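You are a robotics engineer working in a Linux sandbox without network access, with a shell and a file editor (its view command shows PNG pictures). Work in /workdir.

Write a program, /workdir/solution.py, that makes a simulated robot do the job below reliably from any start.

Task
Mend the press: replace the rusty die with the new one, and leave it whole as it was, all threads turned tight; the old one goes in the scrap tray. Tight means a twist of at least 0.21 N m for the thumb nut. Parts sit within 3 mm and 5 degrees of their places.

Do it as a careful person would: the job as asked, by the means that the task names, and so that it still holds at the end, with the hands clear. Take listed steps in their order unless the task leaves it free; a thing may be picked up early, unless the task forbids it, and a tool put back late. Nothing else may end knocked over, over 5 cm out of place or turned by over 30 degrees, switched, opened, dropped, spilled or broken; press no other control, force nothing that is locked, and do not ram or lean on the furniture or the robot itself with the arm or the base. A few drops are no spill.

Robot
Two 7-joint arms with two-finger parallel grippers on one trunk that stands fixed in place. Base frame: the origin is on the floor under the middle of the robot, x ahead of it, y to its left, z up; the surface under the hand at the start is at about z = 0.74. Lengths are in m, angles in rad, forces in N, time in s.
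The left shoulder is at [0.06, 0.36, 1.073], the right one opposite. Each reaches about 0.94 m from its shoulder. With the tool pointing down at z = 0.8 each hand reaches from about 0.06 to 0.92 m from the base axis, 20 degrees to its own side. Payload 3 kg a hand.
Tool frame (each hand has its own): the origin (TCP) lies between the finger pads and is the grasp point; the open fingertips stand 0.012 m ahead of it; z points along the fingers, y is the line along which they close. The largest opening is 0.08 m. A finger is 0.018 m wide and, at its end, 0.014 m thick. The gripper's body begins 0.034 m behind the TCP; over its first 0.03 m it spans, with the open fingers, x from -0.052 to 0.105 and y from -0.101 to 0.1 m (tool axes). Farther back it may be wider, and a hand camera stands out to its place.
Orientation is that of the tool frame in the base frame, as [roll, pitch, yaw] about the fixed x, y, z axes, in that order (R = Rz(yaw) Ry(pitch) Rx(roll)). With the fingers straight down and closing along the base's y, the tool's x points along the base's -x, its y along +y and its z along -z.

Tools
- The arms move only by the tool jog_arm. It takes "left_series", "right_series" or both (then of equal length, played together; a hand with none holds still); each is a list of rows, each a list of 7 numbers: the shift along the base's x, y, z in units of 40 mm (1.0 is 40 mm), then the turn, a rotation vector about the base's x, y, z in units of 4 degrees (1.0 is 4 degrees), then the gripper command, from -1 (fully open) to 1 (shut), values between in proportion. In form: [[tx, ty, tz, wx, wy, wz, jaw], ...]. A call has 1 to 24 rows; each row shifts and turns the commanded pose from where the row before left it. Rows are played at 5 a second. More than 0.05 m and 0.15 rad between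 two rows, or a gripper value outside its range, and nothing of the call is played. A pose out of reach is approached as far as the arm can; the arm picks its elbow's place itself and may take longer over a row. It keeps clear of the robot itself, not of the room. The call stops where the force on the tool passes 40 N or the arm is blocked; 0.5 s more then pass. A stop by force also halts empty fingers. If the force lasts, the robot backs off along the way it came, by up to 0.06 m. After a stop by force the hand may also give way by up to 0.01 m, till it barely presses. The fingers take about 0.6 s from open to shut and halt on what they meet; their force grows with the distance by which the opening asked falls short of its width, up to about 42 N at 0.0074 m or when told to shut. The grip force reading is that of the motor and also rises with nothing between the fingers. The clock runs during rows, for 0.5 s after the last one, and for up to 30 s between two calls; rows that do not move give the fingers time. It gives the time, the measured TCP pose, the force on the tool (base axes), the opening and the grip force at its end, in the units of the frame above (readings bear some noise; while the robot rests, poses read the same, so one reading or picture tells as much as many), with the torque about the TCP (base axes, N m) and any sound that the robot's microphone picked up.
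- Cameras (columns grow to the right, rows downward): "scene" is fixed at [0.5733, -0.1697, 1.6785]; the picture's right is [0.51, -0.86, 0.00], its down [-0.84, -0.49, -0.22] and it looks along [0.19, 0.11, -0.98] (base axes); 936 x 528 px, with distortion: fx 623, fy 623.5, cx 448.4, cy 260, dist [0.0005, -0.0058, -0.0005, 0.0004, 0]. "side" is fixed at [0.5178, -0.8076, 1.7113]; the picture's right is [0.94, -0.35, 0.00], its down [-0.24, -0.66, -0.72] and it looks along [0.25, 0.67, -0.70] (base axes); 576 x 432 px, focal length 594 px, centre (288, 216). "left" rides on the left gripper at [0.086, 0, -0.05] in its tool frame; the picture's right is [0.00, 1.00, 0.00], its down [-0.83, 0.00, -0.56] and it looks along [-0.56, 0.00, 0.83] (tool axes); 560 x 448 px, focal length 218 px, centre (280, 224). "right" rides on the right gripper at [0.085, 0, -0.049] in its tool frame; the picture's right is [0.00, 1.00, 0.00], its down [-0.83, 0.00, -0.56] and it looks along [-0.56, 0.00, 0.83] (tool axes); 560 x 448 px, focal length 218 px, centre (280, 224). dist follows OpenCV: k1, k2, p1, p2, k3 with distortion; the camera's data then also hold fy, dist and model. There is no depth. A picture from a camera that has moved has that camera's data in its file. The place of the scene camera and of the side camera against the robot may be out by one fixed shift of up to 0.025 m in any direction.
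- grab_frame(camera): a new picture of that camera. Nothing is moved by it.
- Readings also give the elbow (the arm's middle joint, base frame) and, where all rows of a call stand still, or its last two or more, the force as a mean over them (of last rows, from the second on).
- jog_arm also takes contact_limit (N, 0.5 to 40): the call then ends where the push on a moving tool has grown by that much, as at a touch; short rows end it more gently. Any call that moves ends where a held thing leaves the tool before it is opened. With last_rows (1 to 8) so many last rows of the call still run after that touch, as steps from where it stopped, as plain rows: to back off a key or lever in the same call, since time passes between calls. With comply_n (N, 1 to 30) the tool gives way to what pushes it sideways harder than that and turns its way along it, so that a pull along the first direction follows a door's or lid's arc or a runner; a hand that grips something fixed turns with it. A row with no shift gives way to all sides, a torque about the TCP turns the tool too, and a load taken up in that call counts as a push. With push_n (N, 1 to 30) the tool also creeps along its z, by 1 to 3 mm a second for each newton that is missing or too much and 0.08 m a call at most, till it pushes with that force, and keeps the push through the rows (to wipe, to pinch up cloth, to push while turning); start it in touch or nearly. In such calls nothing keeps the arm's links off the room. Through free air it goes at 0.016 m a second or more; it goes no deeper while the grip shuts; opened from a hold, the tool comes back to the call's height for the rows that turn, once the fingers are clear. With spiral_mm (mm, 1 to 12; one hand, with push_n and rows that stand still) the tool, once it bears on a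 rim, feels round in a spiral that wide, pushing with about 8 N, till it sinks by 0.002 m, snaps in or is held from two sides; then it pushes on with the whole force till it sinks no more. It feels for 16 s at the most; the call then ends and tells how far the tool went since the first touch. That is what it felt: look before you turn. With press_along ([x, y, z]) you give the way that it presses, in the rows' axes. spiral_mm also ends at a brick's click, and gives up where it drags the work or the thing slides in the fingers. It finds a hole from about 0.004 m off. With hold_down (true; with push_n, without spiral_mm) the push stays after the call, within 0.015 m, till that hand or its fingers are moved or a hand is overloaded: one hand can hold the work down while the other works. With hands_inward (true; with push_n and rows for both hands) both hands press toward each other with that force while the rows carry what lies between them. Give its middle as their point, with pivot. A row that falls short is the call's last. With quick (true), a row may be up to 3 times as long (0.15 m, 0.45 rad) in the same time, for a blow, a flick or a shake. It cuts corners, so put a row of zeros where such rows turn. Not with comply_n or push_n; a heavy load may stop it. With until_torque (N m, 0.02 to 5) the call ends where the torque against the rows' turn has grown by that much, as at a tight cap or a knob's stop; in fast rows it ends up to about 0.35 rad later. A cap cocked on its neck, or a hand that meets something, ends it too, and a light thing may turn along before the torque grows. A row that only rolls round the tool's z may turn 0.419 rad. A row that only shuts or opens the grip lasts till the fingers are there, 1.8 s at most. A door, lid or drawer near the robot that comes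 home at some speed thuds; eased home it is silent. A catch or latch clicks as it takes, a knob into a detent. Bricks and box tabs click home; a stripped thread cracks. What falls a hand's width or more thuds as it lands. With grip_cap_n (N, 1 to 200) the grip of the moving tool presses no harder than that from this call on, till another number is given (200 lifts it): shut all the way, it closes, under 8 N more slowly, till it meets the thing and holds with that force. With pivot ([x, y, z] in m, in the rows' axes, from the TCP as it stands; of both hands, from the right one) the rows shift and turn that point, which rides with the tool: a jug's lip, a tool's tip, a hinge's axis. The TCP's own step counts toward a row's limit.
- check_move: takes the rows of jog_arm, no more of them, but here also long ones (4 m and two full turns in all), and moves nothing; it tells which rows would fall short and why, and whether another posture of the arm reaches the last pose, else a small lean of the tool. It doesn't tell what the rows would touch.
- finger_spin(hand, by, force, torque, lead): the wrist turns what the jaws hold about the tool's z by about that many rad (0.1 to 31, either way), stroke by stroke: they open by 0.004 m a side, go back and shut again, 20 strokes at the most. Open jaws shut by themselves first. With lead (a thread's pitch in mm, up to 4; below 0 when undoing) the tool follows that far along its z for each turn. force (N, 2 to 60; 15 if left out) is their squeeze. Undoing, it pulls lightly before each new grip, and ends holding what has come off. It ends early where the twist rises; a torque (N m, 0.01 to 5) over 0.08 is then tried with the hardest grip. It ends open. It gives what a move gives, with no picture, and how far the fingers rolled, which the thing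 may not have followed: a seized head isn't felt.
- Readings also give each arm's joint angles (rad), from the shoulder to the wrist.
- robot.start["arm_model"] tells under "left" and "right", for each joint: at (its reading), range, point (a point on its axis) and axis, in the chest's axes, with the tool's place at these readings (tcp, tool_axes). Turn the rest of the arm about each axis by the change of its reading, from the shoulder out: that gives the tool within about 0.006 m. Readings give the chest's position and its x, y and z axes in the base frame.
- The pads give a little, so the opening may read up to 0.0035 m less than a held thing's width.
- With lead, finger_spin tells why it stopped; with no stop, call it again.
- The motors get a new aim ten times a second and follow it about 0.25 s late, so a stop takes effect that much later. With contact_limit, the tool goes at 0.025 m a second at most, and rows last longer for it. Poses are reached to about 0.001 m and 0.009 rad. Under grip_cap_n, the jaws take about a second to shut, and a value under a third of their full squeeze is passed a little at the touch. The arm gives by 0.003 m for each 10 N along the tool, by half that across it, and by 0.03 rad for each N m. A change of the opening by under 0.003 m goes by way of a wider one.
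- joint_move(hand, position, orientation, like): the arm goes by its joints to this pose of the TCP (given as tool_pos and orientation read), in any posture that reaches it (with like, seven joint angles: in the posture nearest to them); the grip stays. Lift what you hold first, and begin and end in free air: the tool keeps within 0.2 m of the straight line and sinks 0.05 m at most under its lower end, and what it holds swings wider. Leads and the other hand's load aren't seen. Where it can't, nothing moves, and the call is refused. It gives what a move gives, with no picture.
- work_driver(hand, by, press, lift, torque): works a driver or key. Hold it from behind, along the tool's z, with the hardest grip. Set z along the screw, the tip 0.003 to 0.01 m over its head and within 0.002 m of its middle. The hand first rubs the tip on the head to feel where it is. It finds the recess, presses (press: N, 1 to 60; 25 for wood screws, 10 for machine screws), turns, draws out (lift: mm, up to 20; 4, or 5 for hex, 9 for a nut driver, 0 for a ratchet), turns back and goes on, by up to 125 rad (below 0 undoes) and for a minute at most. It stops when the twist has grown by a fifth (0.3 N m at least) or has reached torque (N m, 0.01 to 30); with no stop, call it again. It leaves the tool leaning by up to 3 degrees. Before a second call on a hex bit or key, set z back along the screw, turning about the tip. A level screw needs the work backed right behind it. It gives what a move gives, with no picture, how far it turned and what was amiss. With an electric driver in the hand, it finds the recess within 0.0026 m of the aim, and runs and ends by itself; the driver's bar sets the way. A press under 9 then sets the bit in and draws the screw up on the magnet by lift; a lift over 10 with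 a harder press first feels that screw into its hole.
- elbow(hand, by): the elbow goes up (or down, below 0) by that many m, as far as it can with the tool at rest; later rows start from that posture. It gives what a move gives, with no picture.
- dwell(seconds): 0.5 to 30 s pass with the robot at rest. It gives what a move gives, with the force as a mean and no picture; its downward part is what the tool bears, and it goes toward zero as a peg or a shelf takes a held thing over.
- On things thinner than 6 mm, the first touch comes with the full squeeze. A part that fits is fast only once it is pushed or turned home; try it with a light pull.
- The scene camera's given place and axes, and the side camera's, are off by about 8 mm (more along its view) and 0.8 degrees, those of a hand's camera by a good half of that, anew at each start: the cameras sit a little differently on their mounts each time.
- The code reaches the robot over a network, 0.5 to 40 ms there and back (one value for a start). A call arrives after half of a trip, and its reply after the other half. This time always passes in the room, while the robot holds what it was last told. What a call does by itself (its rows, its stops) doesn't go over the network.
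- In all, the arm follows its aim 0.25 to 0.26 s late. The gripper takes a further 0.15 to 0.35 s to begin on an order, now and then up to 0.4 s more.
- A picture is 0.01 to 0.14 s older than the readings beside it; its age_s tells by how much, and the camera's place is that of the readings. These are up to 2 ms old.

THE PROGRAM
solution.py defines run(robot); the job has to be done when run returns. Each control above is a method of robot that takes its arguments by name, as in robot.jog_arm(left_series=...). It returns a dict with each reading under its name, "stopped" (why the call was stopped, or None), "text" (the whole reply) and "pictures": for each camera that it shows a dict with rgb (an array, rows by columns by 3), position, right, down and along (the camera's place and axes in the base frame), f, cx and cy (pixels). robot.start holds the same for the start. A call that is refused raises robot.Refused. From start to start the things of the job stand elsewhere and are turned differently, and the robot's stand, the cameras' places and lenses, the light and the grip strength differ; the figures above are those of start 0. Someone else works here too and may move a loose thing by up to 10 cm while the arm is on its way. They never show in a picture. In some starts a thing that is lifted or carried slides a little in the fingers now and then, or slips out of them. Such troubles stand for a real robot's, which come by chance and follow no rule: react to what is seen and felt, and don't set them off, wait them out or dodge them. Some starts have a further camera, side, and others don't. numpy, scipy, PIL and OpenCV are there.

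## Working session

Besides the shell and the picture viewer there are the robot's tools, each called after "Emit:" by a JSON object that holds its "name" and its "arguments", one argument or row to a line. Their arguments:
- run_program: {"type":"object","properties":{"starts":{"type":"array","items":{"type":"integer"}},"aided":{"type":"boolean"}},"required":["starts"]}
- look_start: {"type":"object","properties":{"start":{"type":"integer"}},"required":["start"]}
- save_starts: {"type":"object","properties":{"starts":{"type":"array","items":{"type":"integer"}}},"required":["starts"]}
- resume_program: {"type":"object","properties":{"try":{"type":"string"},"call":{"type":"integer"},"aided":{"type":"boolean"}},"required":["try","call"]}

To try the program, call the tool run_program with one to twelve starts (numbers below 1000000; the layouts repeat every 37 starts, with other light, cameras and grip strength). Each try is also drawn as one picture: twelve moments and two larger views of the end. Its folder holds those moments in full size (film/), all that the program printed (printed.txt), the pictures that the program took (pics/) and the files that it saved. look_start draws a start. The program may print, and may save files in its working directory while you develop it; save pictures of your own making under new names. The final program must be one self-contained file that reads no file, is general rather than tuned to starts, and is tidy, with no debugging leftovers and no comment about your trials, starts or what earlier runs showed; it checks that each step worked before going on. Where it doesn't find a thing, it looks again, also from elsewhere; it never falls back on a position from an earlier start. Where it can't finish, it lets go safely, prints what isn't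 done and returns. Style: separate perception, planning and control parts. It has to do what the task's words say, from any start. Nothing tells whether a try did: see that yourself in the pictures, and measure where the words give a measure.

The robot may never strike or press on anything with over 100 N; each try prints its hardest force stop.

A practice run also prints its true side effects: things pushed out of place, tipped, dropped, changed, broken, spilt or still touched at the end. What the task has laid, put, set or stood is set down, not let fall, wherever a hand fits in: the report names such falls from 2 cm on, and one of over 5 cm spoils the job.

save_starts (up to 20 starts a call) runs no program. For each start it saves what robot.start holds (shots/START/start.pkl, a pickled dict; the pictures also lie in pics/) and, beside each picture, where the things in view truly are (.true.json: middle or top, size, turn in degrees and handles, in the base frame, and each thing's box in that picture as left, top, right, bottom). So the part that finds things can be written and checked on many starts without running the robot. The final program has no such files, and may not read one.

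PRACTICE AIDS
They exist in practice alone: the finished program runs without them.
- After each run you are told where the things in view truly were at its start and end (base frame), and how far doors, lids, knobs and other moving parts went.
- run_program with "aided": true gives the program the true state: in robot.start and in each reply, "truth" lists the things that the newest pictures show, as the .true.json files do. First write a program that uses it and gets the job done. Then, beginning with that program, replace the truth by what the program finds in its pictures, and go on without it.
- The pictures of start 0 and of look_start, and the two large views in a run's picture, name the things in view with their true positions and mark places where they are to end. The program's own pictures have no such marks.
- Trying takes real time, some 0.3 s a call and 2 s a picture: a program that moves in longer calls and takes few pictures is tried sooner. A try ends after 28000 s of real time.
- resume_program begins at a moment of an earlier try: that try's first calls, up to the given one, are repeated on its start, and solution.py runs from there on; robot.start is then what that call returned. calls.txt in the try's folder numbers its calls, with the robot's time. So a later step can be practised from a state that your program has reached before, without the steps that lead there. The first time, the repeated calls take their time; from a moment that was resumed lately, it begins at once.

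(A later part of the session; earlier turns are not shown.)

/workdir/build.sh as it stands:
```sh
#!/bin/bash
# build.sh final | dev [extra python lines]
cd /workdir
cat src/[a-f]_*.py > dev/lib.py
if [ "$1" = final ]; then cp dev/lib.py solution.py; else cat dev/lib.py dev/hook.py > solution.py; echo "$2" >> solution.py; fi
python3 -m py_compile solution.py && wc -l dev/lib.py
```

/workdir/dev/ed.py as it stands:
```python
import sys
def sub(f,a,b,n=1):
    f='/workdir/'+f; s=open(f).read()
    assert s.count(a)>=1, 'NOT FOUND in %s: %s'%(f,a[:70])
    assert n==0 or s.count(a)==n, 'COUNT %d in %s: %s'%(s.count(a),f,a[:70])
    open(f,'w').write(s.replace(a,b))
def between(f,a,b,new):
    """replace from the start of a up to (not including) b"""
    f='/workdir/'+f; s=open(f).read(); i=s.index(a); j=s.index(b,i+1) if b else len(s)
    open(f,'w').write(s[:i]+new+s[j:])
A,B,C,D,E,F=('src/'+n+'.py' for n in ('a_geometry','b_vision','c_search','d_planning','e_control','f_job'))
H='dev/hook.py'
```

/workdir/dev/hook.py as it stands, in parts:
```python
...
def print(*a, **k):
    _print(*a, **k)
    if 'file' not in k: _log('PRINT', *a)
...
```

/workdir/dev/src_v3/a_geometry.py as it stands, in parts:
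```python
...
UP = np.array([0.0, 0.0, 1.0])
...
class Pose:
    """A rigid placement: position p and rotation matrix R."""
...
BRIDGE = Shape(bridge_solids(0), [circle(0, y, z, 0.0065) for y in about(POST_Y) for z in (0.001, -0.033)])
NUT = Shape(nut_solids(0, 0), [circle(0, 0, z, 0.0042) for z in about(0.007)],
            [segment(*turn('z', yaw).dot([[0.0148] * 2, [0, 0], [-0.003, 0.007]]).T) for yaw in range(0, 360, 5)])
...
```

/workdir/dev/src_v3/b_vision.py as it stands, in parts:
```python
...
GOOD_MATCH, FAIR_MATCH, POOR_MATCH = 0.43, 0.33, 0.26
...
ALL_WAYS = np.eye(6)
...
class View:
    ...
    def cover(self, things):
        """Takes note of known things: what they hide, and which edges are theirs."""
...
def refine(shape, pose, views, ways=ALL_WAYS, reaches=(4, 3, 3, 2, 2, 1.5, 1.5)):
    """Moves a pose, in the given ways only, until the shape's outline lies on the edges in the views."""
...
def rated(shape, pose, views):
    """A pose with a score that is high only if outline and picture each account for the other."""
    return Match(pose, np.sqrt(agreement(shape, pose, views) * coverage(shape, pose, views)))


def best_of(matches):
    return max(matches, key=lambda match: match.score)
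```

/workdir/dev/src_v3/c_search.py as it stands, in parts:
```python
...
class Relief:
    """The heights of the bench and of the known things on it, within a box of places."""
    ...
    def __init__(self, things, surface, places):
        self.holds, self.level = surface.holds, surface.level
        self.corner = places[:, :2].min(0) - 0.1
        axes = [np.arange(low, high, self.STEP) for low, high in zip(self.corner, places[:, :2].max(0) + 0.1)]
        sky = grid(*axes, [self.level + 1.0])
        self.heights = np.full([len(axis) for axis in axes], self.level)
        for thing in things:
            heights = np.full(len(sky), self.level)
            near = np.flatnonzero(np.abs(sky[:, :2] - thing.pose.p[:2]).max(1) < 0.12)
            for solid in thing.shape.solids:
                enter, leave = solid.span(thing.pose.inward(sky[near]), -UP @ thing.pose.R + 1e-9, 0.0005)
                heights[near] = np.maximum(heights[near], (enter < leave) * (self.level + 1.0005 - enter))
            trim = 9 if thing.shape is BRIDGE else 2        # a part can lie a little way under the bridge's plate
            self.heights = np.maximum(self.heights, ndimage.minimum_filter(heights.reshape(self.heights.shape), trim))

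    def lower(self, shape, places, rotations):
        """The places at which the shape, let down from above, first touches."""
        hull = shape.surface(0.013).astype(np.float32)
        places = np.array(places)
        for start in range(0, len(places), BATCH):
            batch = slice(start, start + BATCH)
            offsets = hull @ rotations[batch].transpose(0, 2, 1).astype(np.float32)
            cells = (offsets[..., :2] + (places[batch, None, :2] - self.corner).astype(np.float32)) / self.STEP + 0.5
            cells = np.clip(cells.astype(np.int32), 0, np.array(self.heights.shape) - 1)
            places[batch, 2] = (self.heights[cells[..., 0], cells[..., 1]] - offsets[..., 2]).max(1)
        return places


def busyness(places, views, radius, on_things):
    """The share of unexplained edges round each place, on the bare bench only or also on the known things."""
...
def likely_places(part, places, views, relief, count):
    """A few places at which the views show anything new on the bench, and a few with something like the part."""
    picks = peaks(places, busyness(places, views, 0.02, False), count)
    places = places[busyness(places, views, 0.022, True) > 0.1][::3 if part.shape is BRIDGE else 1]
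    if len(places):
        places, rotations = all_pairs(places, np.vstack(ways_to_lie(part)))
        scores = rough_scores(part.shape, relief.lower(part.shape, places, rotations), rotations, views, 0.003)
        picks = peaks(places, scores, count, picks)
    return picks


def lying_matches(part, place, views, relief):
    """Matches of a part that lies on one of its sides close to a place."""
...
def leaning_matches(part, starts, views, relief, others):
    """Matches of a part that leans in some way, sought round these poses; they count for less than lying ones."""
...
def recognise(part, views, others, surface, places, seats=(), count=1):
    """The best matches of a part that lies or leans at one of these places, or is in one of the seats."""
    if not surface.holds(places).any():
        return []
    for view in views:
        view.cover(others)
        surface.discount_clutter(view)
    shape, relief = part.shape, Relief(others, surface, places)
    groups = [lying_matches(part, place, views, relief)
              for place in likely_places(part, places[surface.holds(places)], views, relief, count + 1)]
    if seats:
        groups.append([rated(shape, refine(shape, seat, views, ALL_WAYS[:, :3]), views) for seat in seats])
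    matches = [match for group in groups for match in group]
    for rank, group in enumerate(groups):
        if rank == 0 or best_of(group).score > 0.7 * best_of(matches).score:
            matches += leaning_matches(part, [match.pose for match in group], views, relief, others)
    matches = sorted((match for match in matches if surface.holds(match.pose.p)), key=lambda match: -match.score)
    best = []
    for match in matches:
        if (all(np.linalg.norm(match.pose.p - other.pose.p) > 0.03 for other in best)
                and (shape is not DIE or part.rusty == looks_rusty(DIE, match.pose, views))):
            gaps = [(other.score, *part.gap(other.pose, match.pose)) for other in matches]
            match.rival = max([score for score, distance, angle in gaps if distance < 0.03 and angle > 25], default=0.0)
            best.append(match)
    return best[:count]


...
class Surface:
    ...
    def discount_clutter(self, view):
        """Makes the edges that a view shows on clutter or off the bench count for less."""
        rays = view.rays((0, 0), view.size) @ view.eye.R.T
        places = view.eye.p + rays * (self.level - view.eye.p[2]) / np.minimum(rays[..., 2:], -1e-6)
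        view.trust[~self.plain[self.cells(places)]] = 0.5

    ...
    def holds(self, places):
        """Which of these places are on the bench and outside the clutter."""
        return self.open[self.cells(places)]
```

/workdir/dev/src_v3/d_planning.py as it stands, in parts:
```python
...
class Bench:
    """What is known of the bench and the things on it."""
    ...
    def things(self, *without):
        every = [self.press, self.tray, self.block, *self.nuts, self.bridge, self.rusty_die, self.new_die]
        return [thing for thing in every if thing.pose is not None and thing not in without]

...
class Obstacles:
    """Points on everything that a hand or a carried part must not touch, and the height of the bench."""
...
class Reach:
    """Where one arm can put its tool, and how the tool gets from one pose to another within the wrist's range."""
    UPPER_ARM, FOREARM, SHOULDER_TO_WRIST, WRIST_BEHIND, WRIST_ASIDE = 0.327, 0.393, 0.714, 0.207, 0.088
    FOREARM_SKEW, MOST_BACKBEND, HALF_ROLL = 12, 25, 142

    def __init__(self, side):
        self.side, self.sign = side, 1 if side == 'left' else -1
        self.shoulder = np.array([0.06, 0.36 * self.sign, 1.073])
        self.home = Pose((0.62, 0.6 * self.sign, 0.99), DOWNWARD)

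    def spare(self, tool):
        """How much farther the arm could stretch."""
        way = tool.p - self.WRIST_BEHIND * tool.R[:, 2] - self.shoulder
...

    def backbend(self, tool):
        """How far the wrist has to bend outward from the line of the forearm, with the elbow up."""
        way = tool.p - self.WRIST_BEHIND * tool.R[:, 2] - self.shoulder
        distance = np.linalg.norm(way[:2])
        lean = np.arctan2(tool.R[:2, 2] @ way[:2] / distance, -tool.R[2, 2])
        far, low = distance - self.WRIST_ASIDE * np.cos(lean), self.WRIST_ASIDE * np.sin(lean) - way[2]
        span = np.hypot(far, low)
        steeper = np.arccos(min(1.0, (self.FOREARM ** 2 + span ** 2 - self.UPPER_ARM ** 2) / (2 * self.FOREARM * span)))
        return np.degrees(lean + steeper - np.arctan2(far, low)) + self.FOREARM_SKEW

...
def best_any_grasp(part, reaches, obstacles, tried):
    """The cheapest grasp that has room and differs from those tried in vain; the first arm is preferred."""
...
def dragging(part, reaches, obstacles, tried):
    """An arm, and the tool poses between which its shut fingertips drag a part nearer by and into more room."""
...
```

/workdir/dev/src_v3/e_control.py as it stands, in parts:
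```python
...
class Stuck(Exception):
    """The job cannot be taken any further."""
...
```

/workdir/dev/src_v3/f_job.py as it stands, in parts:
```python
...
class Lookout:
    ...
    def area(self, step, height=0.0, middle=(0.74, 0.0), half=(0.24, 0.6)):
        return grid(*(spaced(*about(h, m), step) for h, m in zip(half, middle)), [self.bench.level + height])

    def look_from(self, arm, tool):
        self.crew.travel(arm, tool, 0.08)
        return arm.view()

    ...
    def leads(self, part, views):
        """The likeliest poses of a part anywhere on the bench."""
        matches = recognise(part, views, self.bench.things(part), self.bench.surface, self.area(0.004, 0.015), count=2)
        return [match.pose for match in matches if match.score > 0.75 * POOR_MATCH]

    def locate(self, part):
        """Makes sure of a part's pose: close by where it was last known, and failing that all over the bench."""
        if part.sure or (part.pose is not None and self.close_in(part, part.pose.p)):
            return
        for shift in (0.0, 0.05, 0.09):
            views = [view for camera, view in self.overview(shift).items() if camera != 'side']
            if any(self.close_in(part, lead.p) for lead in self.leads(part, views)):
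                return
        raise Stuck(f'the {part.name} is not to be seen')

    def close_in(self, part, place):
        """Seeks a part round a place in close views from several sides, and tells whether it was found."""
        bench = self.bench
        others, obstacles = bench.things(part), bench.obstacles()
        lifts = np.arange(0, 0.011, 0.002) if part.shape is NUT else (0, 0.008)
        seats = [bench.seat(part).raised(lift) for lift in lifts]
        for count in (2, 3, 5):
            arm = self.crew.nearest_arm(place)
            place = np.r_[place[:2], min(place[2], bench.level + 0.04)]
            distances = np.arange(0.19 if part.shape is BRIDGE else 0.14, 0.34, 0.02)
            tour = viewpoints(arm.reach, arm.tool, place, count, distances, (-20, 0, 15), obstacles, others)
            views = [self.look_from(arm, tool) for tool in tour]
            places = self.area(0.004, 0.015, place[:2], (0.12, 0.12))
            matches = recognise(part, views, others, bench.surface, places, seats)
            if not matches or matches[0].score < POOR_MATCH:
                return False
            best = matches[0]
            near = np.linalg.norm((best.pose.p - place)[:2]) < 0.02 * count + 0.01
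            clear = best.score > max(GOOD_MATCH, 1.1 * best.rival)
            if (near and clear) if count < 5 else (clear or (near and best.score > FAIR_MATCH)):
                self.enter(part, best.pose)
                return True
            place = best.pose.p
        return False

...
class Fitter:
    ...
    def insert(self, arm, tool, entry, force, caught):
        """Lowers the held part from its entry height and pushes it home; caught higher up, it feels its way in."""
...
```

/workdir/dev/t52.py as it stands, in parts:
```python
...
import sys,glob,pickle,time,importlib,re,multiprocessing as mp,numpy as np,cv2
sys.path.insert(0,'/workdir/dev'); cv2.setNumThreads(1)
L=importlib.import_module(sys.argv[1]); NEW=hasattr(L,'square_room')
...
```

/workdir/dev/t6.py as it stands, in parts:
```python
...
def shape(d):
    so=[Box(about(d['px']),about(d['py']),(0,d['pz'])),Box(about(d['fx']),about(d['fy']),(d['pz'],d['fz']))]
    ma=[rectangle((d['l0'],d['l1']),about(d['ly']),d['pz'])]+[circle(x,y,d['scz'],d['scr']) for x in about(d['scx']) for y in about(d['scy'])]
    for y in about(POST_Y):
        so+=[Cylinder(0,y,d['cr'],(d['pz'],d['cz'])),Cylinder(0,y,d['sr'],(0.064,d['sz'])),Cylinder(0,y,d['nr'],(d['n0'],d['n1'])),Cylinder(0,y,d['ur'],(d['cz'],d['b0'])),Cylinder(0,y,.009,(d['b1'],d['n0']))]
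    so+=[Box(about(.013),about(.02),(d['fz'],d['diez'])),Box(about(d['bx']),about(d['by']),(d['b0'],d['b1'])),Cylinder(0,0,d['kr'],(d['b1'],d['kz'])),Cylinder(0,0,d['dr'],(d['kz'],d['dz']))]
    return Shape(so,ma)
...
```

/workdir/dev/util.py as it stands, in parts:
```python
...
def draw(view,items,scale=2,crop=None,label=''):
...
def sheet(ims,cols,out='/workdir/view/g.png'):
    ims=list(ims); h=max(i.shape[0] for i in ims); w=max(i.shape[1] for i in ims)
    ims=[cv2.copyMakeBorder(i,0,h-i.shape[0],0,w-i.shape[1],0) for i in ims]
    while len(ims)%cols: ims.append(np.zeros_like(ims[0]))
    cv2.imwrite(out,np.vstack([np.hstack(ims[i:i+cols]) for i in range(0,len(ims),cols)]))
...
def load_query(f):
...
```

```bash
cd /workdir && python3 - <<'E' > dev/nutq.txt
import glob,pickle
for f in sorted(glob.glob('runs/0[34][0-9]_*/q*_rec.pkl')+glob.glob('runs/05*/q*_rec.pkl')):
    try: q=pickle.load(open(f,'rb'))
    except Exception as e: continue
    if f[5:8]>='040' and len(q['seats'])>0: print(f,q['part'].replace(' ','_'),len(q['views']))
E
awk '{print $2}' dev/nutq.txt | sort | uniq -c; grep nut dev/nutq.txt | cut -d' ' -f1 > dev/nutq.lst; wc -l dev/nutq.lst; (time timeout 560 python3 dev/evalq.py $(cat dev/nutq.lst)) > dev/nut_before.txt 2>&1; grep -c . dev/nut_before.txt; grep -c BAD dev/nut_before.txt; tail -4 dev/nut_before.txt
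```

```text
    104 bridge
     68 left_thumb_nut
     99 new_die
    109 right_thumb_nut
     73 rusty_die
177 dev/nutq.lst
180
52

real	4m51.950s
user	9m32.974s
sys	0m3.928s
```

```bash
cd /workdir && python3 - <<'E'
import sys; sys.path.insert(0,'/workdir/dev')
from ed import *
sub(C,'''    def lower(self, shape, places, rotations):
''','''    def height_at(self, points):
        cells = ((points - self.corner) / self.STEP + 0.5).astype(np.int32)
        cells = np.clip(cells, 0, np.array(self.heights.shape) - 1)
        return self.heights[cells[..., 0], cells[..., 1]]

    def draped(self, places):
        """Places over the bench, each raised by the height of what lies below it."""
        return places + np.outer(self.height_at(places[:, :2]) - self.level, UP)

    def lower(self, shape, places, rotations):
''')
sub(C,'''            cells = (offsets[..., :2] + (places[batch, None, :2] - self.corner).astype(np.float32)) / self.STEP + 0.5
            cells = np.clip(cells.astype(np.int32), 0, np.array(self.heights.shape) - 1)
            places[batch, 2] = (self.heights[cells[..., 0], cells[..., 1]] - offsets[..., 2]).max(1)
''','''            below = self.height_at(offsets[..., :2] + places[batch, None, :2].astype(np.float32))
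            places[batch, 2] = (below - offsets[..., 2]).max(1)
''')
sub(C,'''        self.corner = places[:, :2].min(0) - 0.1
''','''        self.corner = (places[:, :2].min(0) - 0.1).astype(np.float32)
''')
sub(C,'''    places = places[busyness(places, views, 0.022, True) > 0.1][::3 if part.shape is BRIDGE else 1]
''','''    places = relief.draped(places) if part.shape is NUT else places
    places = places[busyness(places, views, 0.022, True) > 0.1][::3 if part.shape is BRIDGE else 1]
''')
E
./build.sh final && python3 dev/evalq.py runs/052_start247/q0081_rec.pkl runs/052_start247/q0090_rec.pkl
```

```text
2158 dev/lib.py
052/247/q0081_rec            thumb nut 2 0.25/0.24 err [-14.9 -32.8 -53. ] tilt 89/39  3.8s BAD
052/247/q0090_rec            thumb nut 3 0.38/0.36 err [208.5  88.2 -60. ] tilt 90/0 [0.32] 7.0s BAD
```

```bash
cd /workdir/dev && cat > t54.py <<'E'
from util import *
import os; os.chdir('/workdir')
q=load_query('runs/052_start247/q0081_rec.pkl'); part=q['part']; views=q['views']; S=q['surface']; places=q['places'].astype(float)
print([x for x in q['truth'] if 'nut' in x['name']])
for v in views: v.cover(q['others']); S.discount_clutter(v)
relief=Relief(q['others'],S,places)
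print(places.min(0),places.max(0),[ (t.name,t.pose.p) for t in q['others']])
places=places[S.holds(places)]
true=np.array([0.761,-0.087,0.819])
d=relief.draped(places); k=np.argsort(np.linalg.norm((d-true)[:,:2],axis=1))[:12]
print(d[k]); print(busyness(d,views,0.022,True)[k])
print(likely_places(part,places,views,relief,2))
for pl in likely_places(part,places,views,relief,2)+[true]:
    g=lying_matches(part,pl,views,relief); b=best_of(g); print(pl,b.score,b.pose.p,b.pose.tilt)
    l=best_of(leaning_matches(part,[m.pose for m in g],views,relief,q['others'])); print('   lean',l.score,l.pose.p,l.pose.tilt)
seats=[Pose(*s) for s in q['seats']]
g=[rated(NUT, refine(NUT, seat, views, ALL_WAYS[:, :3]), views) for seat in seats]; b=best_of(g); print('seat',b.score,b.pose.p)
l=best_of(leaning_matches(part,[m.pose for m in g],views,relief,q['others'])); print('   lean',l.score,l.pose.p,l.pose.tilt)
sheet([draw(v,[(NUT,l.pose)],4,400) for v in views],2)
E
python3 t54.py
```

```text
[{'name': 'thumb nut', 'centre': [0.768, 0.043, 0.815], 'size': [0.03, 0.03, 0.014], 'yaw': -90.0, 'tilt': 0, 'foot_top_z': [0.808, 0.822]}, {'name': 'thumb nut', 'centre': [0.761, -0.087, 0.819], 'size': [0.03, 0.03, 0.014], 'yaw': -79.0, 'tilt': 39, 'foot_top_z': [0.801, 0.836]}]
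[ 0.6106 -0.2476  0.7552] [ 0.8506 -0.0076  0.7552] [('press', array([ 0.7679, -0.0151,  0.7402])), ('scrap tray', array([0.8271, 0.2543, 0.7402])), ('kitting block', array([ 0.818 , -0.2655,  0.7402])), ('left thumb nut', array([0.7679, 0.0429, 0.8152])), ('bridge', array([ 0.7679, -0.0151,  0.8072])), ('rusty die', array([ 0.7679, -0.0151,  0.7657])), ('new die', array([0.8512, 0.02  , 0.7537]))]
[[ 0.7626 -0.0876  0.7672]
 [ 0.7586 -0.0876  0.7672]
 [ 0.7626 -0.0836  0.7672]
 [ 0.7586 -0.0836  0.7672]
 [ 0.7626 -0.0916  0.7672]
 [ 0.7586 -0.0916  0.7672]
 [ 0.7666 -0.0876  0.7672]
 [ 0.7546 -0.0876  0.7672]
 [ 0.7666 -0.0836  0.7672]
 [ 0.7546 -0.0836  0.7672]
 [ 0.7666 -0.0916  0.7672]
 [ 0.7626 -0.0796  0.8232]]
[0.2825 0.2815 0.3021 0.3077 0.2526 0.2564 0.2751 0.2807 0.2901 0.3035 0.2541 0.3617]
[array([ 0.8186, -0.1996,  0.7552]), array([ 0.7786, -0.1276,  0.7552]), array([ 0.7426, -0.1196,  0.7552]), array([ 0.7906, -0.0396,  0.7767])]
[ 0.8186 -0.1996  0.7552] 0.18467096585477125 [ 0.8377 -0.2135  0.7582] 89.99999999999999
   lean 0.1488243635770048 [ 0.819  -0.2072  0.758 ] 114.84579816448844
[ 0.7786 -0.1276  0.7552] 0.20540086164341842 [ 0.8042 -0.1081  0.7592] 180.0
   lean 0.17685225644249525 [ 0.7811 -0.1203  0.7592] 90.37373355880014
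[ 0.7426 -0.1196  0.7552] 0.2383555705621869 [ 0.7399 -0.1204  0.755 ] 89.99999999999999
   lean 0.24616058594408466 [ 0.7461 -0.1198  0.766 ] 89.3531540613574
[ 0.7906 -0.0396  0.7767] 0.24516069255850267 [ 0.7701 -0.0222  0.8152] 180.0
   lean 0.20919447361257323 [ 0.7884 -0.0398  0.7758] 85.75591823213321
[ 0.761 -0.087  0.819] 0.2774073159525649 [ 0.7569 -0.0898  0.8186] 89.99999999999999
   lean 0.15972027156743776 [ 0.7836 -0.1262  0.761 ] 94.8160931231548
seat 0.11200352500887818 [ 0.7686 -0.0742  0.8227]
   lean 0.5684263091305531 [ 0.7608 -0.0866  0.8191] 39.79914428196164
```

```bash
cd /workdir && python3 - <<'E'
import sys; sys.path.insert(0,'/workdir/dev')
from ed import *
sub(C,'''        if rank == 0 or best_of(group).score > 0.7 * best_of(matches).score:
''','''        top = best_of(matches).score
        if rank == 0 or top < GOOD_MATCH or best_of(group).score > 0.7 * top:
''')
E
./build.sh final && python3 dev/evalq.py runs/052_start247/q0081_rec.pkl runs/052_start247/q0090_rec.pkl; (time timeout 560 python3 dev/evalq.py $(cat dev/nutq.lst)) > dev/nut_after.txt 2>&1; grep -c . dev/nut_after.txt; grep -c BAD dev/nut_after.txt; tail -4 dev/nut_after.txt
```

```text
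2159 dev/lib.py
052/247/q0081_rec            thumb nut 2 0.57/0.44 err [-0.2  0.4  0.1] tilt 40/39  4.4s 
052/247/q0090_rec            thumb nut 3 0.38/0.36 err [208.5  88.2 -60. ] tilt 90/0 [0.32] 8.0s BAD
180
50

real	5m5.361s
user	10m1.386s
sys	0m3.743s
```

```bash
cd /workdir && diff <(sed 's/ [0-9.]*s \(BAD\)\?$/ \1/' dev/nut_before.txt) <(sed 's/ [0-9.]*s \(BAD\)\?$/ \1/' dev/nut_after.txt) | grep '^[<>]' | cut -c1-120 | sort -k2,2 -s | head -70; echo; grep BAD dev/nut_after.txt | cut -c1-120
```

```text
< 042/176/q0133_rec            thumb nut 2 0.60/0.49 err [ 0.5 -0.1  0. ] tilt 0/0  
> 042/176/q0133_rec            thumb nut 2 0.62/0.50 err [ 0.5 -0.1  0. ] tilt 0/0  
< 045/195/q0142_rec            thumb nut 3 0.32/0.31 err [ 96.5 135.8 -70.7] tilt 153/26  BAD
> 045/195/q0142_rec            thumb nut 3 0.39/0.27 err [1.1 1.4 3.6] tilt 152/26  BAD
< 045/195/q0166_rec            thumb nut 2 0.29/0.21 err [ 31.2  20.2 -60.3] tilt 90/26  BAD
> 045/195/q0166_rec            thumb nut 2 0.57/0.39 err [-0.2  0.4  0.7] tilt 27/26  
< 045/196/q0326_rec            thumb nut 2 0.21/0.19 err [  68.5 -225.1   68.3] tilt 0/0  BAD
> 045/196/q0326_rec            thumb nut 2 0.23/0.21 err [  75.8 -310.    79.7] tilt 3/0  BAD
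< 052/247/q0081_rec            thumb nut 2 0.25/0.24 err [-14.9 -32.8 -53. ] tilt 89/39  BAD
> 052/247/q0081_rec            thumb nut 2 0.57/0.44 err [-0.2  0.4  0.1] tilt 40/39  
< real	4m51.950s
> real	5m5.361s
< sys	0m3.928s
> sys	0m3.743s
< user	9m32.974s
> user	10m1.386s

040/167/q0145_rec            thumb nut 2 0.28/0.26 err [ 13.8 -55.3  14.4] tilt 138/180  4.4s BAD
045/187/q0079_rec            thumb nut 2 0.27/0.23 err [ -91.2 -151.4   18. ] tilt 0/180  4.3s BAD
045/188/q0081_rec            thumb nut 2 0.30/0.29 err [  9.3 -98.1  20.3] tilt 105/180  3.8s BAD
045/194/q0140_rec            thumb nut 3 0.33/0.31 err [ 1.8  1.5 -0.2] tilt 74/90  5.2s BAD
045/194/q0359_rec            thumb nut 2 0.51/0.48 err [ 1.5  3.9 -0. ] tilt 90/90  2.6s BAD
045/195/q0134_rec            thumb nut 2 0.41/0.30 err [1.2 1.1 3.9] tilt 154/26  4.1s BAD
045/195/q0142_rec            thumb nut 3 0.39/0.27 err [1.1 1.4 3.6] tilt 152/26  5.4s BAD
045/195/q0154_rec            thumb nut 5 0.18/0.15 err [131.  225.1 -80.1] tilt 180/26  7.8s BAD
045/195/q0174_rec            thumb nut 3 0.50/0.32 err [1.  1.2 3.9] tilt 154/26  5.5s BAD
045/196/q0289_rec            thumb nut 2 0.25/0.22 err [  10.1 -209.5   20.1] tilt 90/0  4.0s BAD
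045/196/q0301_rec            thumb nut 2 0.33/0.25 err [  78.1 -176.5   75.5] tilt 83/0  4.0s BAD
045/196/q0307_rec            thumb nut 3 0.22/0.21 err [  57.  -282.4   66.6] tilt 1/0  5.4s BAD
045/196/q0312_rec            thumb nut 0 0.00/0.00 err [  60.  -301.    68.3] tilt 0/0  0.2s BAD
045/196/q0326_rec            thumb nut 2 0.23/0.21 err [  75.8 -310.    79.7] tilt 3/0  4.2s BAD
045/196/q0331_rec            thumb nut 2 0.26/0.26 err [ 405.3 -805.     8.1] tilt 90/0  3.2s BAD
045/196/q0344_rec            thumb nut 2 0.24/0.21 err [62.  97.   8.1] tilt 90/0  4.0s BAD
045/196/q0348_rec            thumb nut 2 0.21/0.19 err [162.8 -42.4   4.3] tilt 180/0  3.9s BAD
052/234/q0079_rec            thumb nut 2 0.37/0.30 err [  45.6 -146.3  -47.4] tilt 88/0  4.1s BAD
052/234/q0085_rec            thumb nut 3 0.25/0.19 err [  21.7 -122.   -47.9] tilt 82/0  5.7s BAD
052/247/q0094_rec            thumb nut 2 0.29/0.26 err [206.1  92.9 -60. ] tilt 90/0  3.7s BAD
052/247/q0100_rec            thumb nut 3 0.31/0.27 err [ 81.    9.7 -59.8] tilt 135/0  4.8s BAD
052/247/q0110_rec            thumb nut 5 0.21/0.19 err [ 84.7   7.9 -60. ] tilt 90/0  8.1s BAD
052/247/q0116_rec            thumb nut 2 0.37/0.34 err [ 265.4 -392.9  -71.8] tilt 0/39  3.7s BAD
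052/247/q0122_rec            thumb nut 3 0.38/0.36 err [ 261.  -409.9  -71.8] tilt 0/39  4.7s BAD
052/247/q0128_rec            thumb nut 3 0.38/0.37 err [ 261.3 -406.3  -71.8] tilt 0/39  4.6s BAD
052/247/q0366_rec            thumb nut 2 0.42/0.39 err [ 293.2 -110.7   -0.8] tilt 140/90  3.6s BAD
052/247/q0372_rec            thumb nut 3 0.42/0.38 err [ 287.8 -119.8    2.7] tilt 139/90  4.7s BAD
052/247/q0378_rec            thumb nut 3 0.37/0.37 err [ 289.5 -113.5   -6.8] tilt 0/90  4.7s BAD
052/247/q0383_rec            thumb nut 2 0.43/0.41 err [289.6 -90.6  -6.8] tilt 0/90  3.5s BAD
052/247/q0389_rec            thumb nut 3 0.39/0.39 err [ 292.4 -121.3   -6.8] tilt 0/90  4.6s BAD
052/247/q0395_rec            thumb nut 3 0.44/0.39 err [287.4 -86.9   2.9] tilt 141/90  3.1s BAD
052/247/q0400_rec            thumb nut 2 0.46/0.38 err [284.7 -87.    3.9] tilt 141/90  2.6s BAD
052/247/q0405_rec            thumb nut 2 0.32/0.31 err [ 290.9 -127.4   -6.8] tilt 0/90  3.5s BAD
052/247/q0411_rec            thumb nut 3 0.38/0.38 err [ 287. -117.    1.] tilt 90/90  4.5s BAD
052/247/q0417_rec            thumb nut 3 0.37/0.36 err [ 289.1 -114.5   -6.8] tilt 0/90  4.5s BAD
052/247/q0422_rec            thumb nut 2 0.47/0.41 err [289.4 -88.    0. ] tilt 141/90  3.1s BAD
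052/247/q0427_rec            thumb nut 2 0.39/0.38 err [ 290.6 -120.7   -6.8] tilt 0/90  3.5s BAD
052/247/q0433_rec            thumb nut 3 0.38/0.36 err [ 291.2 -113.7   -6.8] tilt 0/90  4.4s BAD
052/247/q0439_rec            thumb nut 3 0.37/0.37 err [ 290.4 -116.2   -6.8] tilt 0/90  4.5s BAD
052/247/q0444_rec            thumb nut 2 0.47/0.41 err [287.6 -86.4   1. ] tilt 141/90  2.6s BAD
052/247/q0449_rec            thumb nut 2 0.42/0.42 err [289.1 -79.2  -6.8] tilt 0/90  3.3s BAD
052/247/q0455_rec            thumb nut 3 0.40/0.38 err [ 270.  -115.6    7.9] tilt 48/90  4.4s BAD
052/247/q0465_rec            thumb nut 5 0.38/0.36 err [ 295.8 -104.8   -1.4] tilt 142/90  6.6s BAD
052/247/q0470_rec            thumb nut 2 0.48/0.42 err [286.8 -87.2   3.3] tilt 142/90  3.0s BAD
052/247/q0475_rec            thumb nut 2 0.41/0.41 err [287.9 -79.6  -6.8] tilt 0/90  3.3s BAD
052/247/q0481_rec            thumb nut 3 0.41/0.39 err [ 280.6 -111.4    5.2] tilt 136/90  4.4s BAD
052/247/q0491_rec            thumb nut 5 0.39/0.36 err [ 270.2 -114.1    7.3] tilt 49/90  6.4s BAD
052/247/q0495_rec            thumb nut 2 0.35/0.34 err [ 291.1 -120.4   -6.8] tilt 0/90  3.3s BAD
052/247/q0501_rec            thumb nut 3 0.36/0.36 err [ 291.9 -110.    -6.8] tilt 0/90  4.4s BAD
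052/247/q0507_rec            thumb nut 3 0.38/0.38 err [ 290.8 -115.9   -6.8] tilt 0/90  4.4s BAD
```

```bash
cd /workdir/dev && cat > t55.py <<'E'
from util import *
b=Bench(); b.level=0.74; nut=b.nuts[0]; R=[Reach('left'),Reach('right')]
obs=Obstacles(np.array([[0,0,2.0]]),0.74)
for part in (nut,b.new_die,b.bridge):
  for y in (-0.36,-0.2,0.0):
    out=[]
    for x in np.arange(0.84,1.03,0.015):
        part.pose=Pose((x,y,0.74-part.shape.low[2]))
        g=best_any_grasp(part,R,obs,[]) if x<0.97 else None
        d=dragging(part,R,obs,[]) if g is None else True
        out.append('%.3f:%s'%(np.linalg.norm((part.pose.p-R[1].shoulder)[:2]),'G' if g else 'D' if d else '-'))
        if not d: break
    print(part.name,y,' '.join(out),flush=True)
E
timeout 550 python3 t55.py
```

```text
right thumb nut -0.36 0.780:G 0.795:G 0.810:G 0.825:G 0.840:G 0.855:G 0.870:G 0.885:G 0.900:D 0.915:-
right thumb nut -0.2 0.796:G 0.811:G 0.826:G 0.840:G 0.855:G 0.870:G 0.885:G 0.899:D 0.914:-
right thumb nut 0.0 0.859:G 0.873:G 0.886:G 0.900:D 0.914:-
new die -0.36 0.780:G 0.795:G 0.810:G 0.825:G 0.840:G 0.855:G 0.870:G 0.885:G 0.900:D 0.915:-
new die -0.2 0.796:G 0.811:G 0.826:G 0.840:G 0.855:G 0.870:G 0.885:G 0.899:D 0.914:-
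new die 0.0 0.859:G 0.873:G 0.886:G 0.900:D 0.914:-
bridge -0.36 0.780:G 0.795:G 0.810:G 0.825:G 0.840:G 0.855:G 0.870:G 0.885:G 0.900:G 0.915:-
bridge -0.2 0.796:G 0.811:G 0.826:G 0.840:G 0.855:G 0.870:G 0.885:G 0.899:G 0.914:D 0.929:-
bridge 0.0 0.859:G 0.873:G 0.886:G 0.900:G 0.914:D 0.928:-
```

```bash
cd /workdir && python3 - <<'E'
import sys; sys.path.insert(0,'/workdir/dev')
from ed import *
sub(D,'''    FOREARM_SKEW, MOST_BACKBEND, HALF_ROLL = 12, 25, 142
''','''    FOREARM_SKEW, MOST_BACKBEND, HALF_ROLL, FARTHEST = 12, 25, 142, 0.92
''')
sub(D,'''    def backbend(self, tool):
''','''    def covers(self, places):
        """Which of these places on the bench the fingertips can get to, with the hand leaning as far as it may."""
        return np.linalg.norm((places - self.shoulder)[:, :2], axis=1) < self.FARTHEST

    def backbend(self, tool):
''')
sub(F,'''    def look_from(self, arm, tool):
''','''    def within_reach(self, places):
        return places[np.any([arm.reach.covers(places) for arm in self.crew.arms.values()], 0)]

    def look_from(self, arm, tool):
''')
sub(F,'''        matches = recognise(part, views, self.bench.things(part), self.bench.surface, self.area(0.004, 0.015), count=2)
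''','''        places = self.within_reach(self.area(0.004, 0.015))
        matches = recognise(part, views, self.bench.things(part), self.bench.surface, places, count=2)
''')
sub(F,'''            places = self.area(0.004, 0.015, place[:2], (0.12, 0.12))
''','''            places = self.within_reach(self.area(0.004, 0.015, place[:2], (0.12, 0.12)))
''')
sub(F,'''        raise Stuck(f'the {part.name} is not to be seen')
''','''        raise Stuck(f'the {part.name} is not to be seen within reach')
''')
E
awk 'length>120{print FILENAME": "FNR}' src/*.py; python3 - <<'E'
import json,glob,numpy as np
d=[]
for f in glob.glob('/workdir/shots/*/pics/*scene*.true.json'):
    t=json.load(open(f)); t=t['things'] if isinstance(t,dict) else t
    for x in t:
        if x['name']=='new die':
            c=np.array(x['centre']); d.append((min(np.hypot(c[0]-0.06,c[1]-s*0.36) for s in (1,-1)),c.tolist(),f.split('/')[3]))
print(len(d),sorted(d)[-4:])
E
grep -h "recognise new die" runs/0[34]*/log.txt runs/05*/log.txt | sed 's/.*\] [0-9.]*\/[0-9.]* \[\([^]]*\)\].*/\1/' | awk '{d1=sqrt(($1-0.06)^2+($2-0.36)^2); d2=sqrt(($1-0.06)^2+($2+0.36)^2); print (d1<d2?d1:d2), $1,$2}' | sort -n | tail -8
```

```text
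57 [(np.float64(0.8506850180883638), [0.859, -0.068, 0.753], '13'), (np.float64(0.8609767708829315), [0.851, 0.02, 0.753], '210'), (np.float64(0.8609767708829315), [0.851, 0.02, 0.753], '25'), (np.float64(0.8782755831742108), [0.862, 0.002, 0.753], '5')]
0.877961 0.8617 0.0021
0.878011 0.8618 0.0022
0.878103 0.8619 0.0022
0.878245 0.8621 0.0023
0.878266 0.8619 0.0018
0.878276 0.862 0.002
0.882931 0.8696 -0.0077
0.887837 0.8776 -0.0139
```

```bash
cd /workdir && ./build.sh dev "STRESS=0.4" && cat dev/sum.sh
```

```text
2167 dev/lib.py
#!/bin/bash
# one line per try: outcome and troubles
for r in /workdir/runs/$1_start*; do echo "${r##*/} $(grep -c . $r/calls.txt) $(grep 'PRINT\|STRESS\|Error\|stops so far.*passed its' $r/log.txt | sed 's/PRINT //; s/Trouble: //; s/ out of the fingers//; s/the //g; s/ [0-9]*s\]/]/; s/Done: .*/DONE/; s/Not done.*//; s/  NOTE.*/FORCE/' | tr '\n' ' ' | cut -c1-${2:-700})"; done
```

Emit:
{"name": "run_program", "arguments": {
  "starts": [247,259,260,261,262,263,264,265,266,267,268,269],
  "aided": true
}}

```text
start 247: the program ran to its end; ended at 530 s after 261 calls; force stops 0; side effects: none; picture: runs/053_start247/film.png
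truly, at the start (base frame, m): new die middle [0.851, 0.02, 0.753], turned -92.0 degrees; punch bridge middle [0.768, -0.015, 0.807], turned -90.0 degrees; thumb nut middle [0.768, 0.043, 0.815], turned -90.0 degrees; thumb nut middle [0.768, -0.073, 0.815], turned -90.0 degrees; rusty die middle [0.768, -0.015, 0.765], turned -90.0 degrees; former scrap top [0.828, 0.255, 0.744], turned -90.0 degrees; kitting block middle [0.818, -0.265, 0.749], turned -90.0 degrees
truly, at the end (base frame, m): new die middle [0.92, 0.024, 0.753], turned -159.0 degrees; punch bridge middle [0.706, -0.32, 0.773], turned -90.0 degrees; thumb nut middle [0.709, 0.148, 0.747], turned -64.0 degrees; thumb nut middle [0.698, -0.182, 0.747], turned -98.0 degrees; rusty die middle [0.828, 0.254, 0.757], turned -90.0 degrees; former scrap top [0.828, 0.255, 0.744], turned -90.0 degrees
Trouble: the new die slipped out of the fingers.
Trouble: the new die lay where no hand could take it.
Trouble: the new die lay where no hand could take it.
Trouble: the new die lay where no hand could take it.
Trouble: the new die lay where no hand could take it.
Trouble: the new die lay where no hand could take it.
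Trouble: the new die lay where no hand could take it.
Trouble: the new die lay where no hand could take it.
Trouble: the new die lay where no hand could take it.
Trouble: the new die lay where no hand could take it.
Trouble: the new die lay where no hand could take it.
Trouble: the new die lay where no hand could take it.
Stopped: the same stage went wrong again and again. Not done: fit the new die; put the bridge back; screw the right thumb nut on tight; screw the left thumb nut on tight.

start 259: the program ran to its end; ended at 720 s after 403 calls; force stops 0; side effects: none; picture: runs/053_start259/film.png
truly, at the start (base frame, m): new die middle [0.838, -0.216, 0.758], turned -125.0 degrees; punch bridge middle [0.768, -0.115, 0.807], turned -90.0 degrees; thumb nut middle [0.768, -0.057, 0.815], turned -90.0 degrees; thumb nut middle [0.768, -0.173, 0.815], turned -90.0 degrees; rusty die middle [0.768, -0.115, 0.765], turned -90.0 degrees; former scrap top [0.828, 0.155, 0.744], turned -90.0 degrees; scrap tray middle [0.828, 0.155, 0.756], turned -90.0 degrees
truly, at the end (base frame, m): new die middle [0.768, -0.115, 0.765], turned -90.0 degrees; punch bridge middle [0.768, -0.115, 0.807], turned -90.0 degrees; thumb nut middle [0.768, -0.057, 0.815], turned -83.0 degrees; thumb nut middle [0.768, -0.173, 0.815], turned -111.0 degrees; rusty die middle [0.828, 0.155, 0.757], turned -90.0 degrees; former scrap top [0.828, 0.155, 0.744], turned -90.0 degrees; kitting block middle [0.818, -0.365, 0.749], turned -90.0 degrees
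Trouble: the rusty die slipped out of the fingers.
Trouble: the new die slipped out of the fingers.
Trouble: the right thumb nut slipped out of the fingers.
Done: the new die is in, both nuts are tight, and the rusty die is in the scrap tray.

start 260: the program ran to its end; ended at 700 s after 390 calls; force stops 0; side effects: none; picture: runs/053_start260/film.png
truly, at the start (base frame, m): new die middle [0.699, -0.163, 0.753], turned 63.0 degrees; punch bridge middle [0.768, -0.015, 0.807], turned -90.0 degrees; thumb nut middle [0.768, 0.043, 0.815], turned -90.0 degrees; thumb nut middle [0.768, -0.073, 0.815], turned -90.0 degrees; rusty die middle [0.768, -0.015, 0.765], turned -90.0 degrees; former scrap top [0.828, 0.255, 0.744], turned -90.0 degrees; scrap tray middle [0.828, 0.255, 0.756], turned -90.0 degrees; kitting block middle [0.818, -0.265, 0.749], turned -90.0 degrees
truly, at the end (base frame, m): new die middle [0.768, -0.015, 0.765], turned 90.0 degrees; punch bridge middle [0.768, -0.015, 0.807], turned -90.0 degrees; thumb nut middle [0.768, 0.043, 0.815], turned -63.0 degrees; thumb nut middle [0.768, -0.073, 0.815], turned -137.0 degrees; rusty die middle [0.828, 0.255, 0.757], turned -90.0 degrees; former scrap top [0.828, 0.255, 0.744], turned -90.0 degrees
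Trouble: the bridge slipped out of the fingers.
Trouble: the right thumb nut slipped out of the fingers.
Done: the new die is in, both nuts are tight, and the rusty die is in the scrap tray.

start 261: the program ran to its end; ended at 479 s after 213 calls; force stops 0; side effects: none; picture: runs/053_start261/film.png
truly, at the start (base frame, m): new die middle [0.742, -0.233, 0.771], turned -89.0 degrees; punch bridge middle [0.768, 0.035, 0.807], turned -90.0 degrees; thumb nut middle [0.768, 0.093, 0.815], turned -90.0 degrees; thumb nut middle [0.768, -0.023, 0.815], turned -90.0 degrees; rusty die middle [0.768, 0.035, 0.765], turned -90.0 degrees; former scrap top [0.828, 0.305, 0.744], turned -90.0 degrees; kitting block middle [0.767, -0.196, 0.749], turned -98.0 degrees; scrap tray middle [0.828, 0.305, 0.756], turned -90.0 degrees
truly, at the end (base frame, m): new die middle [0.742, -0.233, 0.771], turned -89.0 degrees; punch bridge middle [0.768, 0.035, 0.807], turned -90.0 degrees; thumb nut middle [0.697, -0.109, 0.747], turned -35.0 degrees; rusty die middle [0.768, 0.035, 0.765], turned -90.0 degrees; former scrap top [0.828, 0.305, 0.744], turned -90.0 degrees; scrap tray middle [0.828, 0.305, 0.756], turned -90.0 degrees
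Trouble: the left thumb nut slipped out of the fingers.
Stopped: the left thumb nut is not to be seen within reach. Not done: take the left thumb nut off; set the bridge aside; set the right thumb nut aside; set the left thumb nut aside; put the rusty die in the scrap tray; fit the new die; put the bridge back; screw the right thumb nut on tight; screw the left thumb nut on tight.

start 262: the program ran to its end; ended at 969 s after 500 calls; force stops 0; side effects: none; picture: runs/053_start262/film.png
truly, at the start (base frame, m): new die middle [0.726, -0.265, 0.753], turned -34.0 degrees; punch bridge middle [0.768, -0.115, 0.807], turned -90.0 degrees; thumb nut middle [0.768, -0.057, 0.815], turned -90.0 degrees; thumb nut middle [0.768, -0.173, 0.815], turned -90.0 degrees; rusty die middle [0.768, -0.115, 0.765], turned -90.0 degrees; former scrap top [0.828, 0.155, 0.744], turned -90.0 degrees; scrap tray middle [0.828, 0.155, 0.756], turned -90.0 degrees
truly, at the end (base frame, m): new die middle [0.768, -0.116, 0.765], turned 90.0 degrees; punch bridge middle [0.768, -0.115, 0.807], turned -90.0 degrees; thumb nut middle [0.768, -0.057, 0.815], turned 133.0 degrees; thumb nut middle [0.768, -0.173, 0.815], turned -110.0 degrees; rusty die middle [0.826, 0.157, 0.757], turned -90.0 degrees; former scrap top [0.828, 0.155, 0.744], turned -90.0 degrees; kitting block middle [0.818, -0.365, 0.749], turned -90.0 degrees
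Trouble: the new die slipped out of the fingers.
Trouble: the bridge slipped out of the fingers.
Trouble: the bridge slipped out of the fingers.
Trouble: the left thumb nut slipped out of the fingers.
Done: the new die is in, both nuts are tight, and the rusty die is in the scrap tray.

start 263: the program ran to its end; ended at 548 s after 244 calls; force stops 0; side effects: former nut0 on the floor; picture: runs/053_start263/film.png
truly, at the start (base frame, m): new die middle [0.676, -0.063, 0.753], turned 25.0 degrees; punch bridge middle [0.768, 0.035, 0.807], turned -90.0 degrees; thumb nut middle [0.768, 0.093, 0.815], turned -90.0 degrees; thumb nut middle [0.768, -0.023, 0.815], turned -90.0 degrees; rusty die middle [0.768, 0.035, 0.765], turned -90.0 degrees; former scrap top [0.828, 0.305, 0.744], turned -90.0 degrees; scrap tray middle [0.828, 0.305, 0.756], turned -90.0 degrees; kitting block middle [0.818, -0.215, 0.749], turned -90.0 degrees
truly, at the end (base frame, m): new die middle [0.676, -0.063, 0.753], turned 25.0 degrees; punch bridge middle [0.768, 0.035, 0.807], turned -90.0 degrees; thumb nut middle [0.717, -0.161, 0.747], turned -35.0 degrees; former scrap top [0.828, 0.305, 0.744], turned -90.0 degrees; scrap tray middle [0.828, 0.305, 0.756], turned -90.0 degrees
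Trouble: the left thumb nut slipped out of the fingers.
Stopped: the left thumb nut is not to be seen within reach. Not done: take the left thumb nut off; set the bridge aside; set the right thumb nut aside; set the left thumb nut aside; put the rusty die in the scrap tray; fit the new die; put the bridge back; screw the right thumb nut on tight; screw the left thumb nut on tight.

start 264: the program ran to its end; ended at 884 s after 463 calls; force stops 0; side effects: none; picture: runs/053_start264/film.png
truly, at the start (base frame, m): new die middle [0.862, 0.002, 0.753], turned 91.0 degrees; punch bridge middle [0.768, -0.065, 0.807], turned -90.0 degrees; thumb nut middle [0.768, -0.007, 0.815], turned -90.0 degrees; thumb nut middle [0.768, -0.123, 0.815], turned -90.0 degrees; rusty die middle [0.768, -0.065, 0.765], turned -90.0 degrees; former scrap top [0.828, 0.205, 0.744], turned -90.0 degrees
truly, at the end (base frame, m): new die middle [0.768, -0.065, 0.765], turned 90.0 degrees; punch bridge middle [0.768, -0.065, 0.807], turned -90.0 degrees; thumb nut middle [0.768, -0.007, 0.815], turned 106.0 degrees; thumb nut middle [0.768, -0.123, 0.815], turned -98.0 degrees; rusty die middle [0.824, 0.206, 0.757], turned 87.0 degrees; former scrap top [0.831, 0.204, 0.744], turned -89.0 degrees; kitting block middle [0.818, -0.315, 0.749], turned -90.0 degrees
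Trouble: the right thumb nut slipped out of the fingers.
Trouble: the left thumb nut slipped out of the fingers.
Trouble: the rusty die is not where it was.
Trouble: the rusty die slipped out of the fingers.
Done: the new die is in, both nuts are tight, and the rusty die is in the scrap tray.

start 265: the program ran to its end; ended at 810 s after 398 calls; force stops 0; side effects: none; picture: runs/053_start265/film.png
truly, at the start (base frame, m): new die middle [0.876, -0.146, 0.753], turned 53.0 degrees; punch bridge middle [0.768, -0.115, 0.807], turned -90.0 degrees; thumb nut middle [0.768, -0.057, 0.815], turned -90.0 degrees; thumb nut middle [0.768, -0.173, 0.815], turned -90.0 degrees; rusty die middle [0.768, -0.115, 0.765], turned -90.0 degrees; former scrap top [0.828, 0.155, 0.744], turned -90.0 degrees; scrap tray middle [0.828, 0.155, 0.756], turned -90.0 degrees
truly, at the end (base frame, m): new die middle [0.768, -0.116, 0.765], turned 90.0 degrees; punch bridge middle [0.768, -0.116, 0.807], turned -90.0 degrees; thumb nut middle [0.768, -0.057, 0.815], turned 0.0 degrees; thumb nut middle [0.768, -0.173, 0.815], turned -59.0 degrees; rusty die middle [0.827, 0.155, 0.757], turned -126.0 degrees; former scrap top [0.828, 0.155, 0.744], turned -90.0 degrees; kitting block middle [0.818, -0.365, 0.749], turned -90.0 degrees
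Trouble: the left thumb nut slipped out of the fingers.
Trouble: the bridge slipped out of the fingers.
Trouble: the bridge slipped out of the fingers.
Trouble: the rusty die slipped out of the fingers.
Trouble: the new die is not where it was.
Done: the new die is in, both nuts are tight, and the rusty die is in the scrap tray.

start 266: the program ran to its end; ended at 861 s after 449 calls; force stops 0; side effects: none; picture: runs/053_start266/film.png
truly, at the start (base frame, m): new die middle [0.693, -0.142, 0.753], turned 30.0 degrees; punch bridge middle [0.768, 0.035, 0.807], turned -90.0 degrees; thumb nut middle [0.768, 0.093, 0.815], turned -90.0 degrees; thumb nut middle [0.768, -0.023, 0.815], turned -90.0 degrees; rusty die middle [0.768, 0.035, 0.765], turned -90.0 degrees; former scrap top [0.828, 0.305, 0.744], turned -90.0 degrees; scrap tray middle [0.828, 0.305, 0.756], turned -90.0 degrees; kitting block middle [0.818, -0.215, 0.749], turned -90.0 degrees
truly, at the end (base frame, m): new die middle [0.768, 0.035, 0.765], turned 90.0 degrees; punch bridge middle [0.768, 0.035, 0.807], turned -90.0 degrees; thumb nut middle [0.768, 0.093, 0.815], turned -51.0 degrees; thumb nut middle [0.768, -0.023, 0.815], turned -11.0 degrees; rusty die middle [0.831, 0.305, 0.757], turned -89.0 degrees; former scrap top [0.83, 0.306, 0.744], turned -89.0 degrees; scrap tray middle [0.83, 0.306, 0.756], turned -89.0 degrees
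Trouble: the new die slipped out of the fingers.
Trouble: the new die slipped out of the fingers.
Trouble: the new die slipped out of the fingers.
Trouble: the bridge slipped out of the fingers.
Trouble: the left thumb nut is not where it was.
Done: the new die is in, both nuts are tight, and the rusty die is in the scrap tray.

start 267: the program ran to its end; ended at 906 s after 510 calls; force stops 0; side effects: none; picture: runs/053_start267/film.png
truly, at the start (base frame, m): new die middle [0.8, -0.148, 0.753], turned 13.0 degrees; punch bridge middle [0.768, -0.015, 0.807], turned -90.0 degrees; thumb nut middle [0.768, 0.043, 0.815], turned -90.0 degrees; thumb nut middle [0.768, -0.073, 0.815], turned -90.0 degrees; rusty die middle [0.768, -0.015, 0.765], turned -90.0 degrees; former scrap top [0.828, 0.255, 0.744], turned -90.0 degrees; kitting block middle [0.818, -0.265, 0.749], turned -90.0 degrees
truly, at the end (base frame, m): new die middle [0.768, -0.016, 0.765], turned -90.0 degrees; punch bridge middle [0.768, -0.016, 0.807], turned -90.0 degrees; thumb nut middle [0.768, 0.043, 0.815], turned -69.0 degrees; thumb nut middle [0.768, -0.073, 0.815], turned -12.0 degrees; rusty die middle [0.826, 0.253, 0.757], turned -90.0 degrees; former scrap top [0.828, 0.255, 0.744], turned -90.0 degrees
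Trouble: the right thumb nut slipped out of the fingers.
Trouble: the left thumb nut slipped out of the fingers.
Trouble: the new die slipped out of the fingers.
Trouble: the new die slipped out of the fingers.
Done: the new die is in, both nuts are tight, and the rusty die is in the scrap tray.

start 268: the program ran to its end; ended at 785 s after 407 calls; force stops 0; side effects: none; picture: runs/053_start268/film.png
truly, at the start (base frame, m): new die middle [0.671, -0.03, 0.753], turned -122.0 degrees; punch bridge middle [0.768, 0.035, 0.807], turned -90.0 degrees; thumb nut middle [0.768, 0.093, 0.815], turned -90.0 degrees; thumb nut middle [0.768, -0.023, 0.815], turned -90.0 degrees; rusty die middle [0.768, 0.035, 0.765], turned -90.0 degrees; former scrap top [0.828, 0.305, 0.744], turned -90.0 degrees; kitting block middle [0.818, -0.215, 0.749], turned -90.0 degrees
truly, at the end (base frame, m): new die middle [0.768, 0.035, 0.765], turned 90.0 degrees; punch bridge middle [0.768, 0.035, 0.807], turned -90.0 degrees; thumb nut middle [0.768, 0.093, 0.815], turned -30.0 degrees; thumb nut middle [0.768, -0.023, 0.815], turned -101.0 degrees; rusty die middle [0.83, 0.305, 0.757], turned -90.0 degrees; former scrap top [0.828, 0.305, 0.744], turned -90.0 degrees; scrap tray middle [0.828, 0.305, 0.756], turned -90.0 degrees
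Trouble: the left thumb nut slipped out of the fingers.
Trouble: the bridge slipped out of the fingers.
Trouble: the rusty die slipped out of the fingers.
Trouble: the new die slipped out of the fingers.
Trouble: the bridge is not where it was.
Done: the new die is in, both nuts are tight, and the rusty die is in the scrap tray.

start 269: the program ran to its end; ended at 705 s after 361 calls; force stops 0; side effects: none; picture: runs/053_start269/film.png
truly, at the start (base frame, m): new die middle [0.718, -0.231, 0.753], turned -98.0 degrees; punch bridge middle [0.768, -0.065, 0.807], turned -90.0 degrees; thumb nut middle [0.768, -0.007, 0.815], turned -90.0 degrees; thumb nut middle [0.768, -0.123, 0.815], turned -90.0 degrees; rusty die middle [0.768, -0.065, 0.765], turned -90.0 degrees; former scrap top [0.828, 0.205, 0.744], turned -90.0 degrees; kitting block middle [0.818, -0.315, 0.749], turned -90.0 degrees; scrap tray middle [0.828, 0.205, 0.756], turned -90.0 degrees
truly, at the end (base frame, m): new die middle [0.768, -0.065, 0.765], turned -90.0 degrees; punch bridge middle [0.768, -0.066, 0.807], turned -90.0 degrees; thumb nut middle [0.768, -0.007, 0.815], turned -12.0 degrees; thumb nut middle [0.768, -0.123, 0.815], turned -22.0 degrees; rusty die middle [0.828, 0.207, 0.757], turned -90.0 degrees; former scrap top [0.828, 0.205, 0.744], turned -90.0 degrees; kitting block middle [0.818, -0.315, 0.749], turned -90.0 degrees
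Trouble: the bridge is not where it was.
Trouble: the right thumb nut slipped out of the fingers.
Done: the new die is in, both nuts are tight, and the rusty die is in the scrap tray.
```

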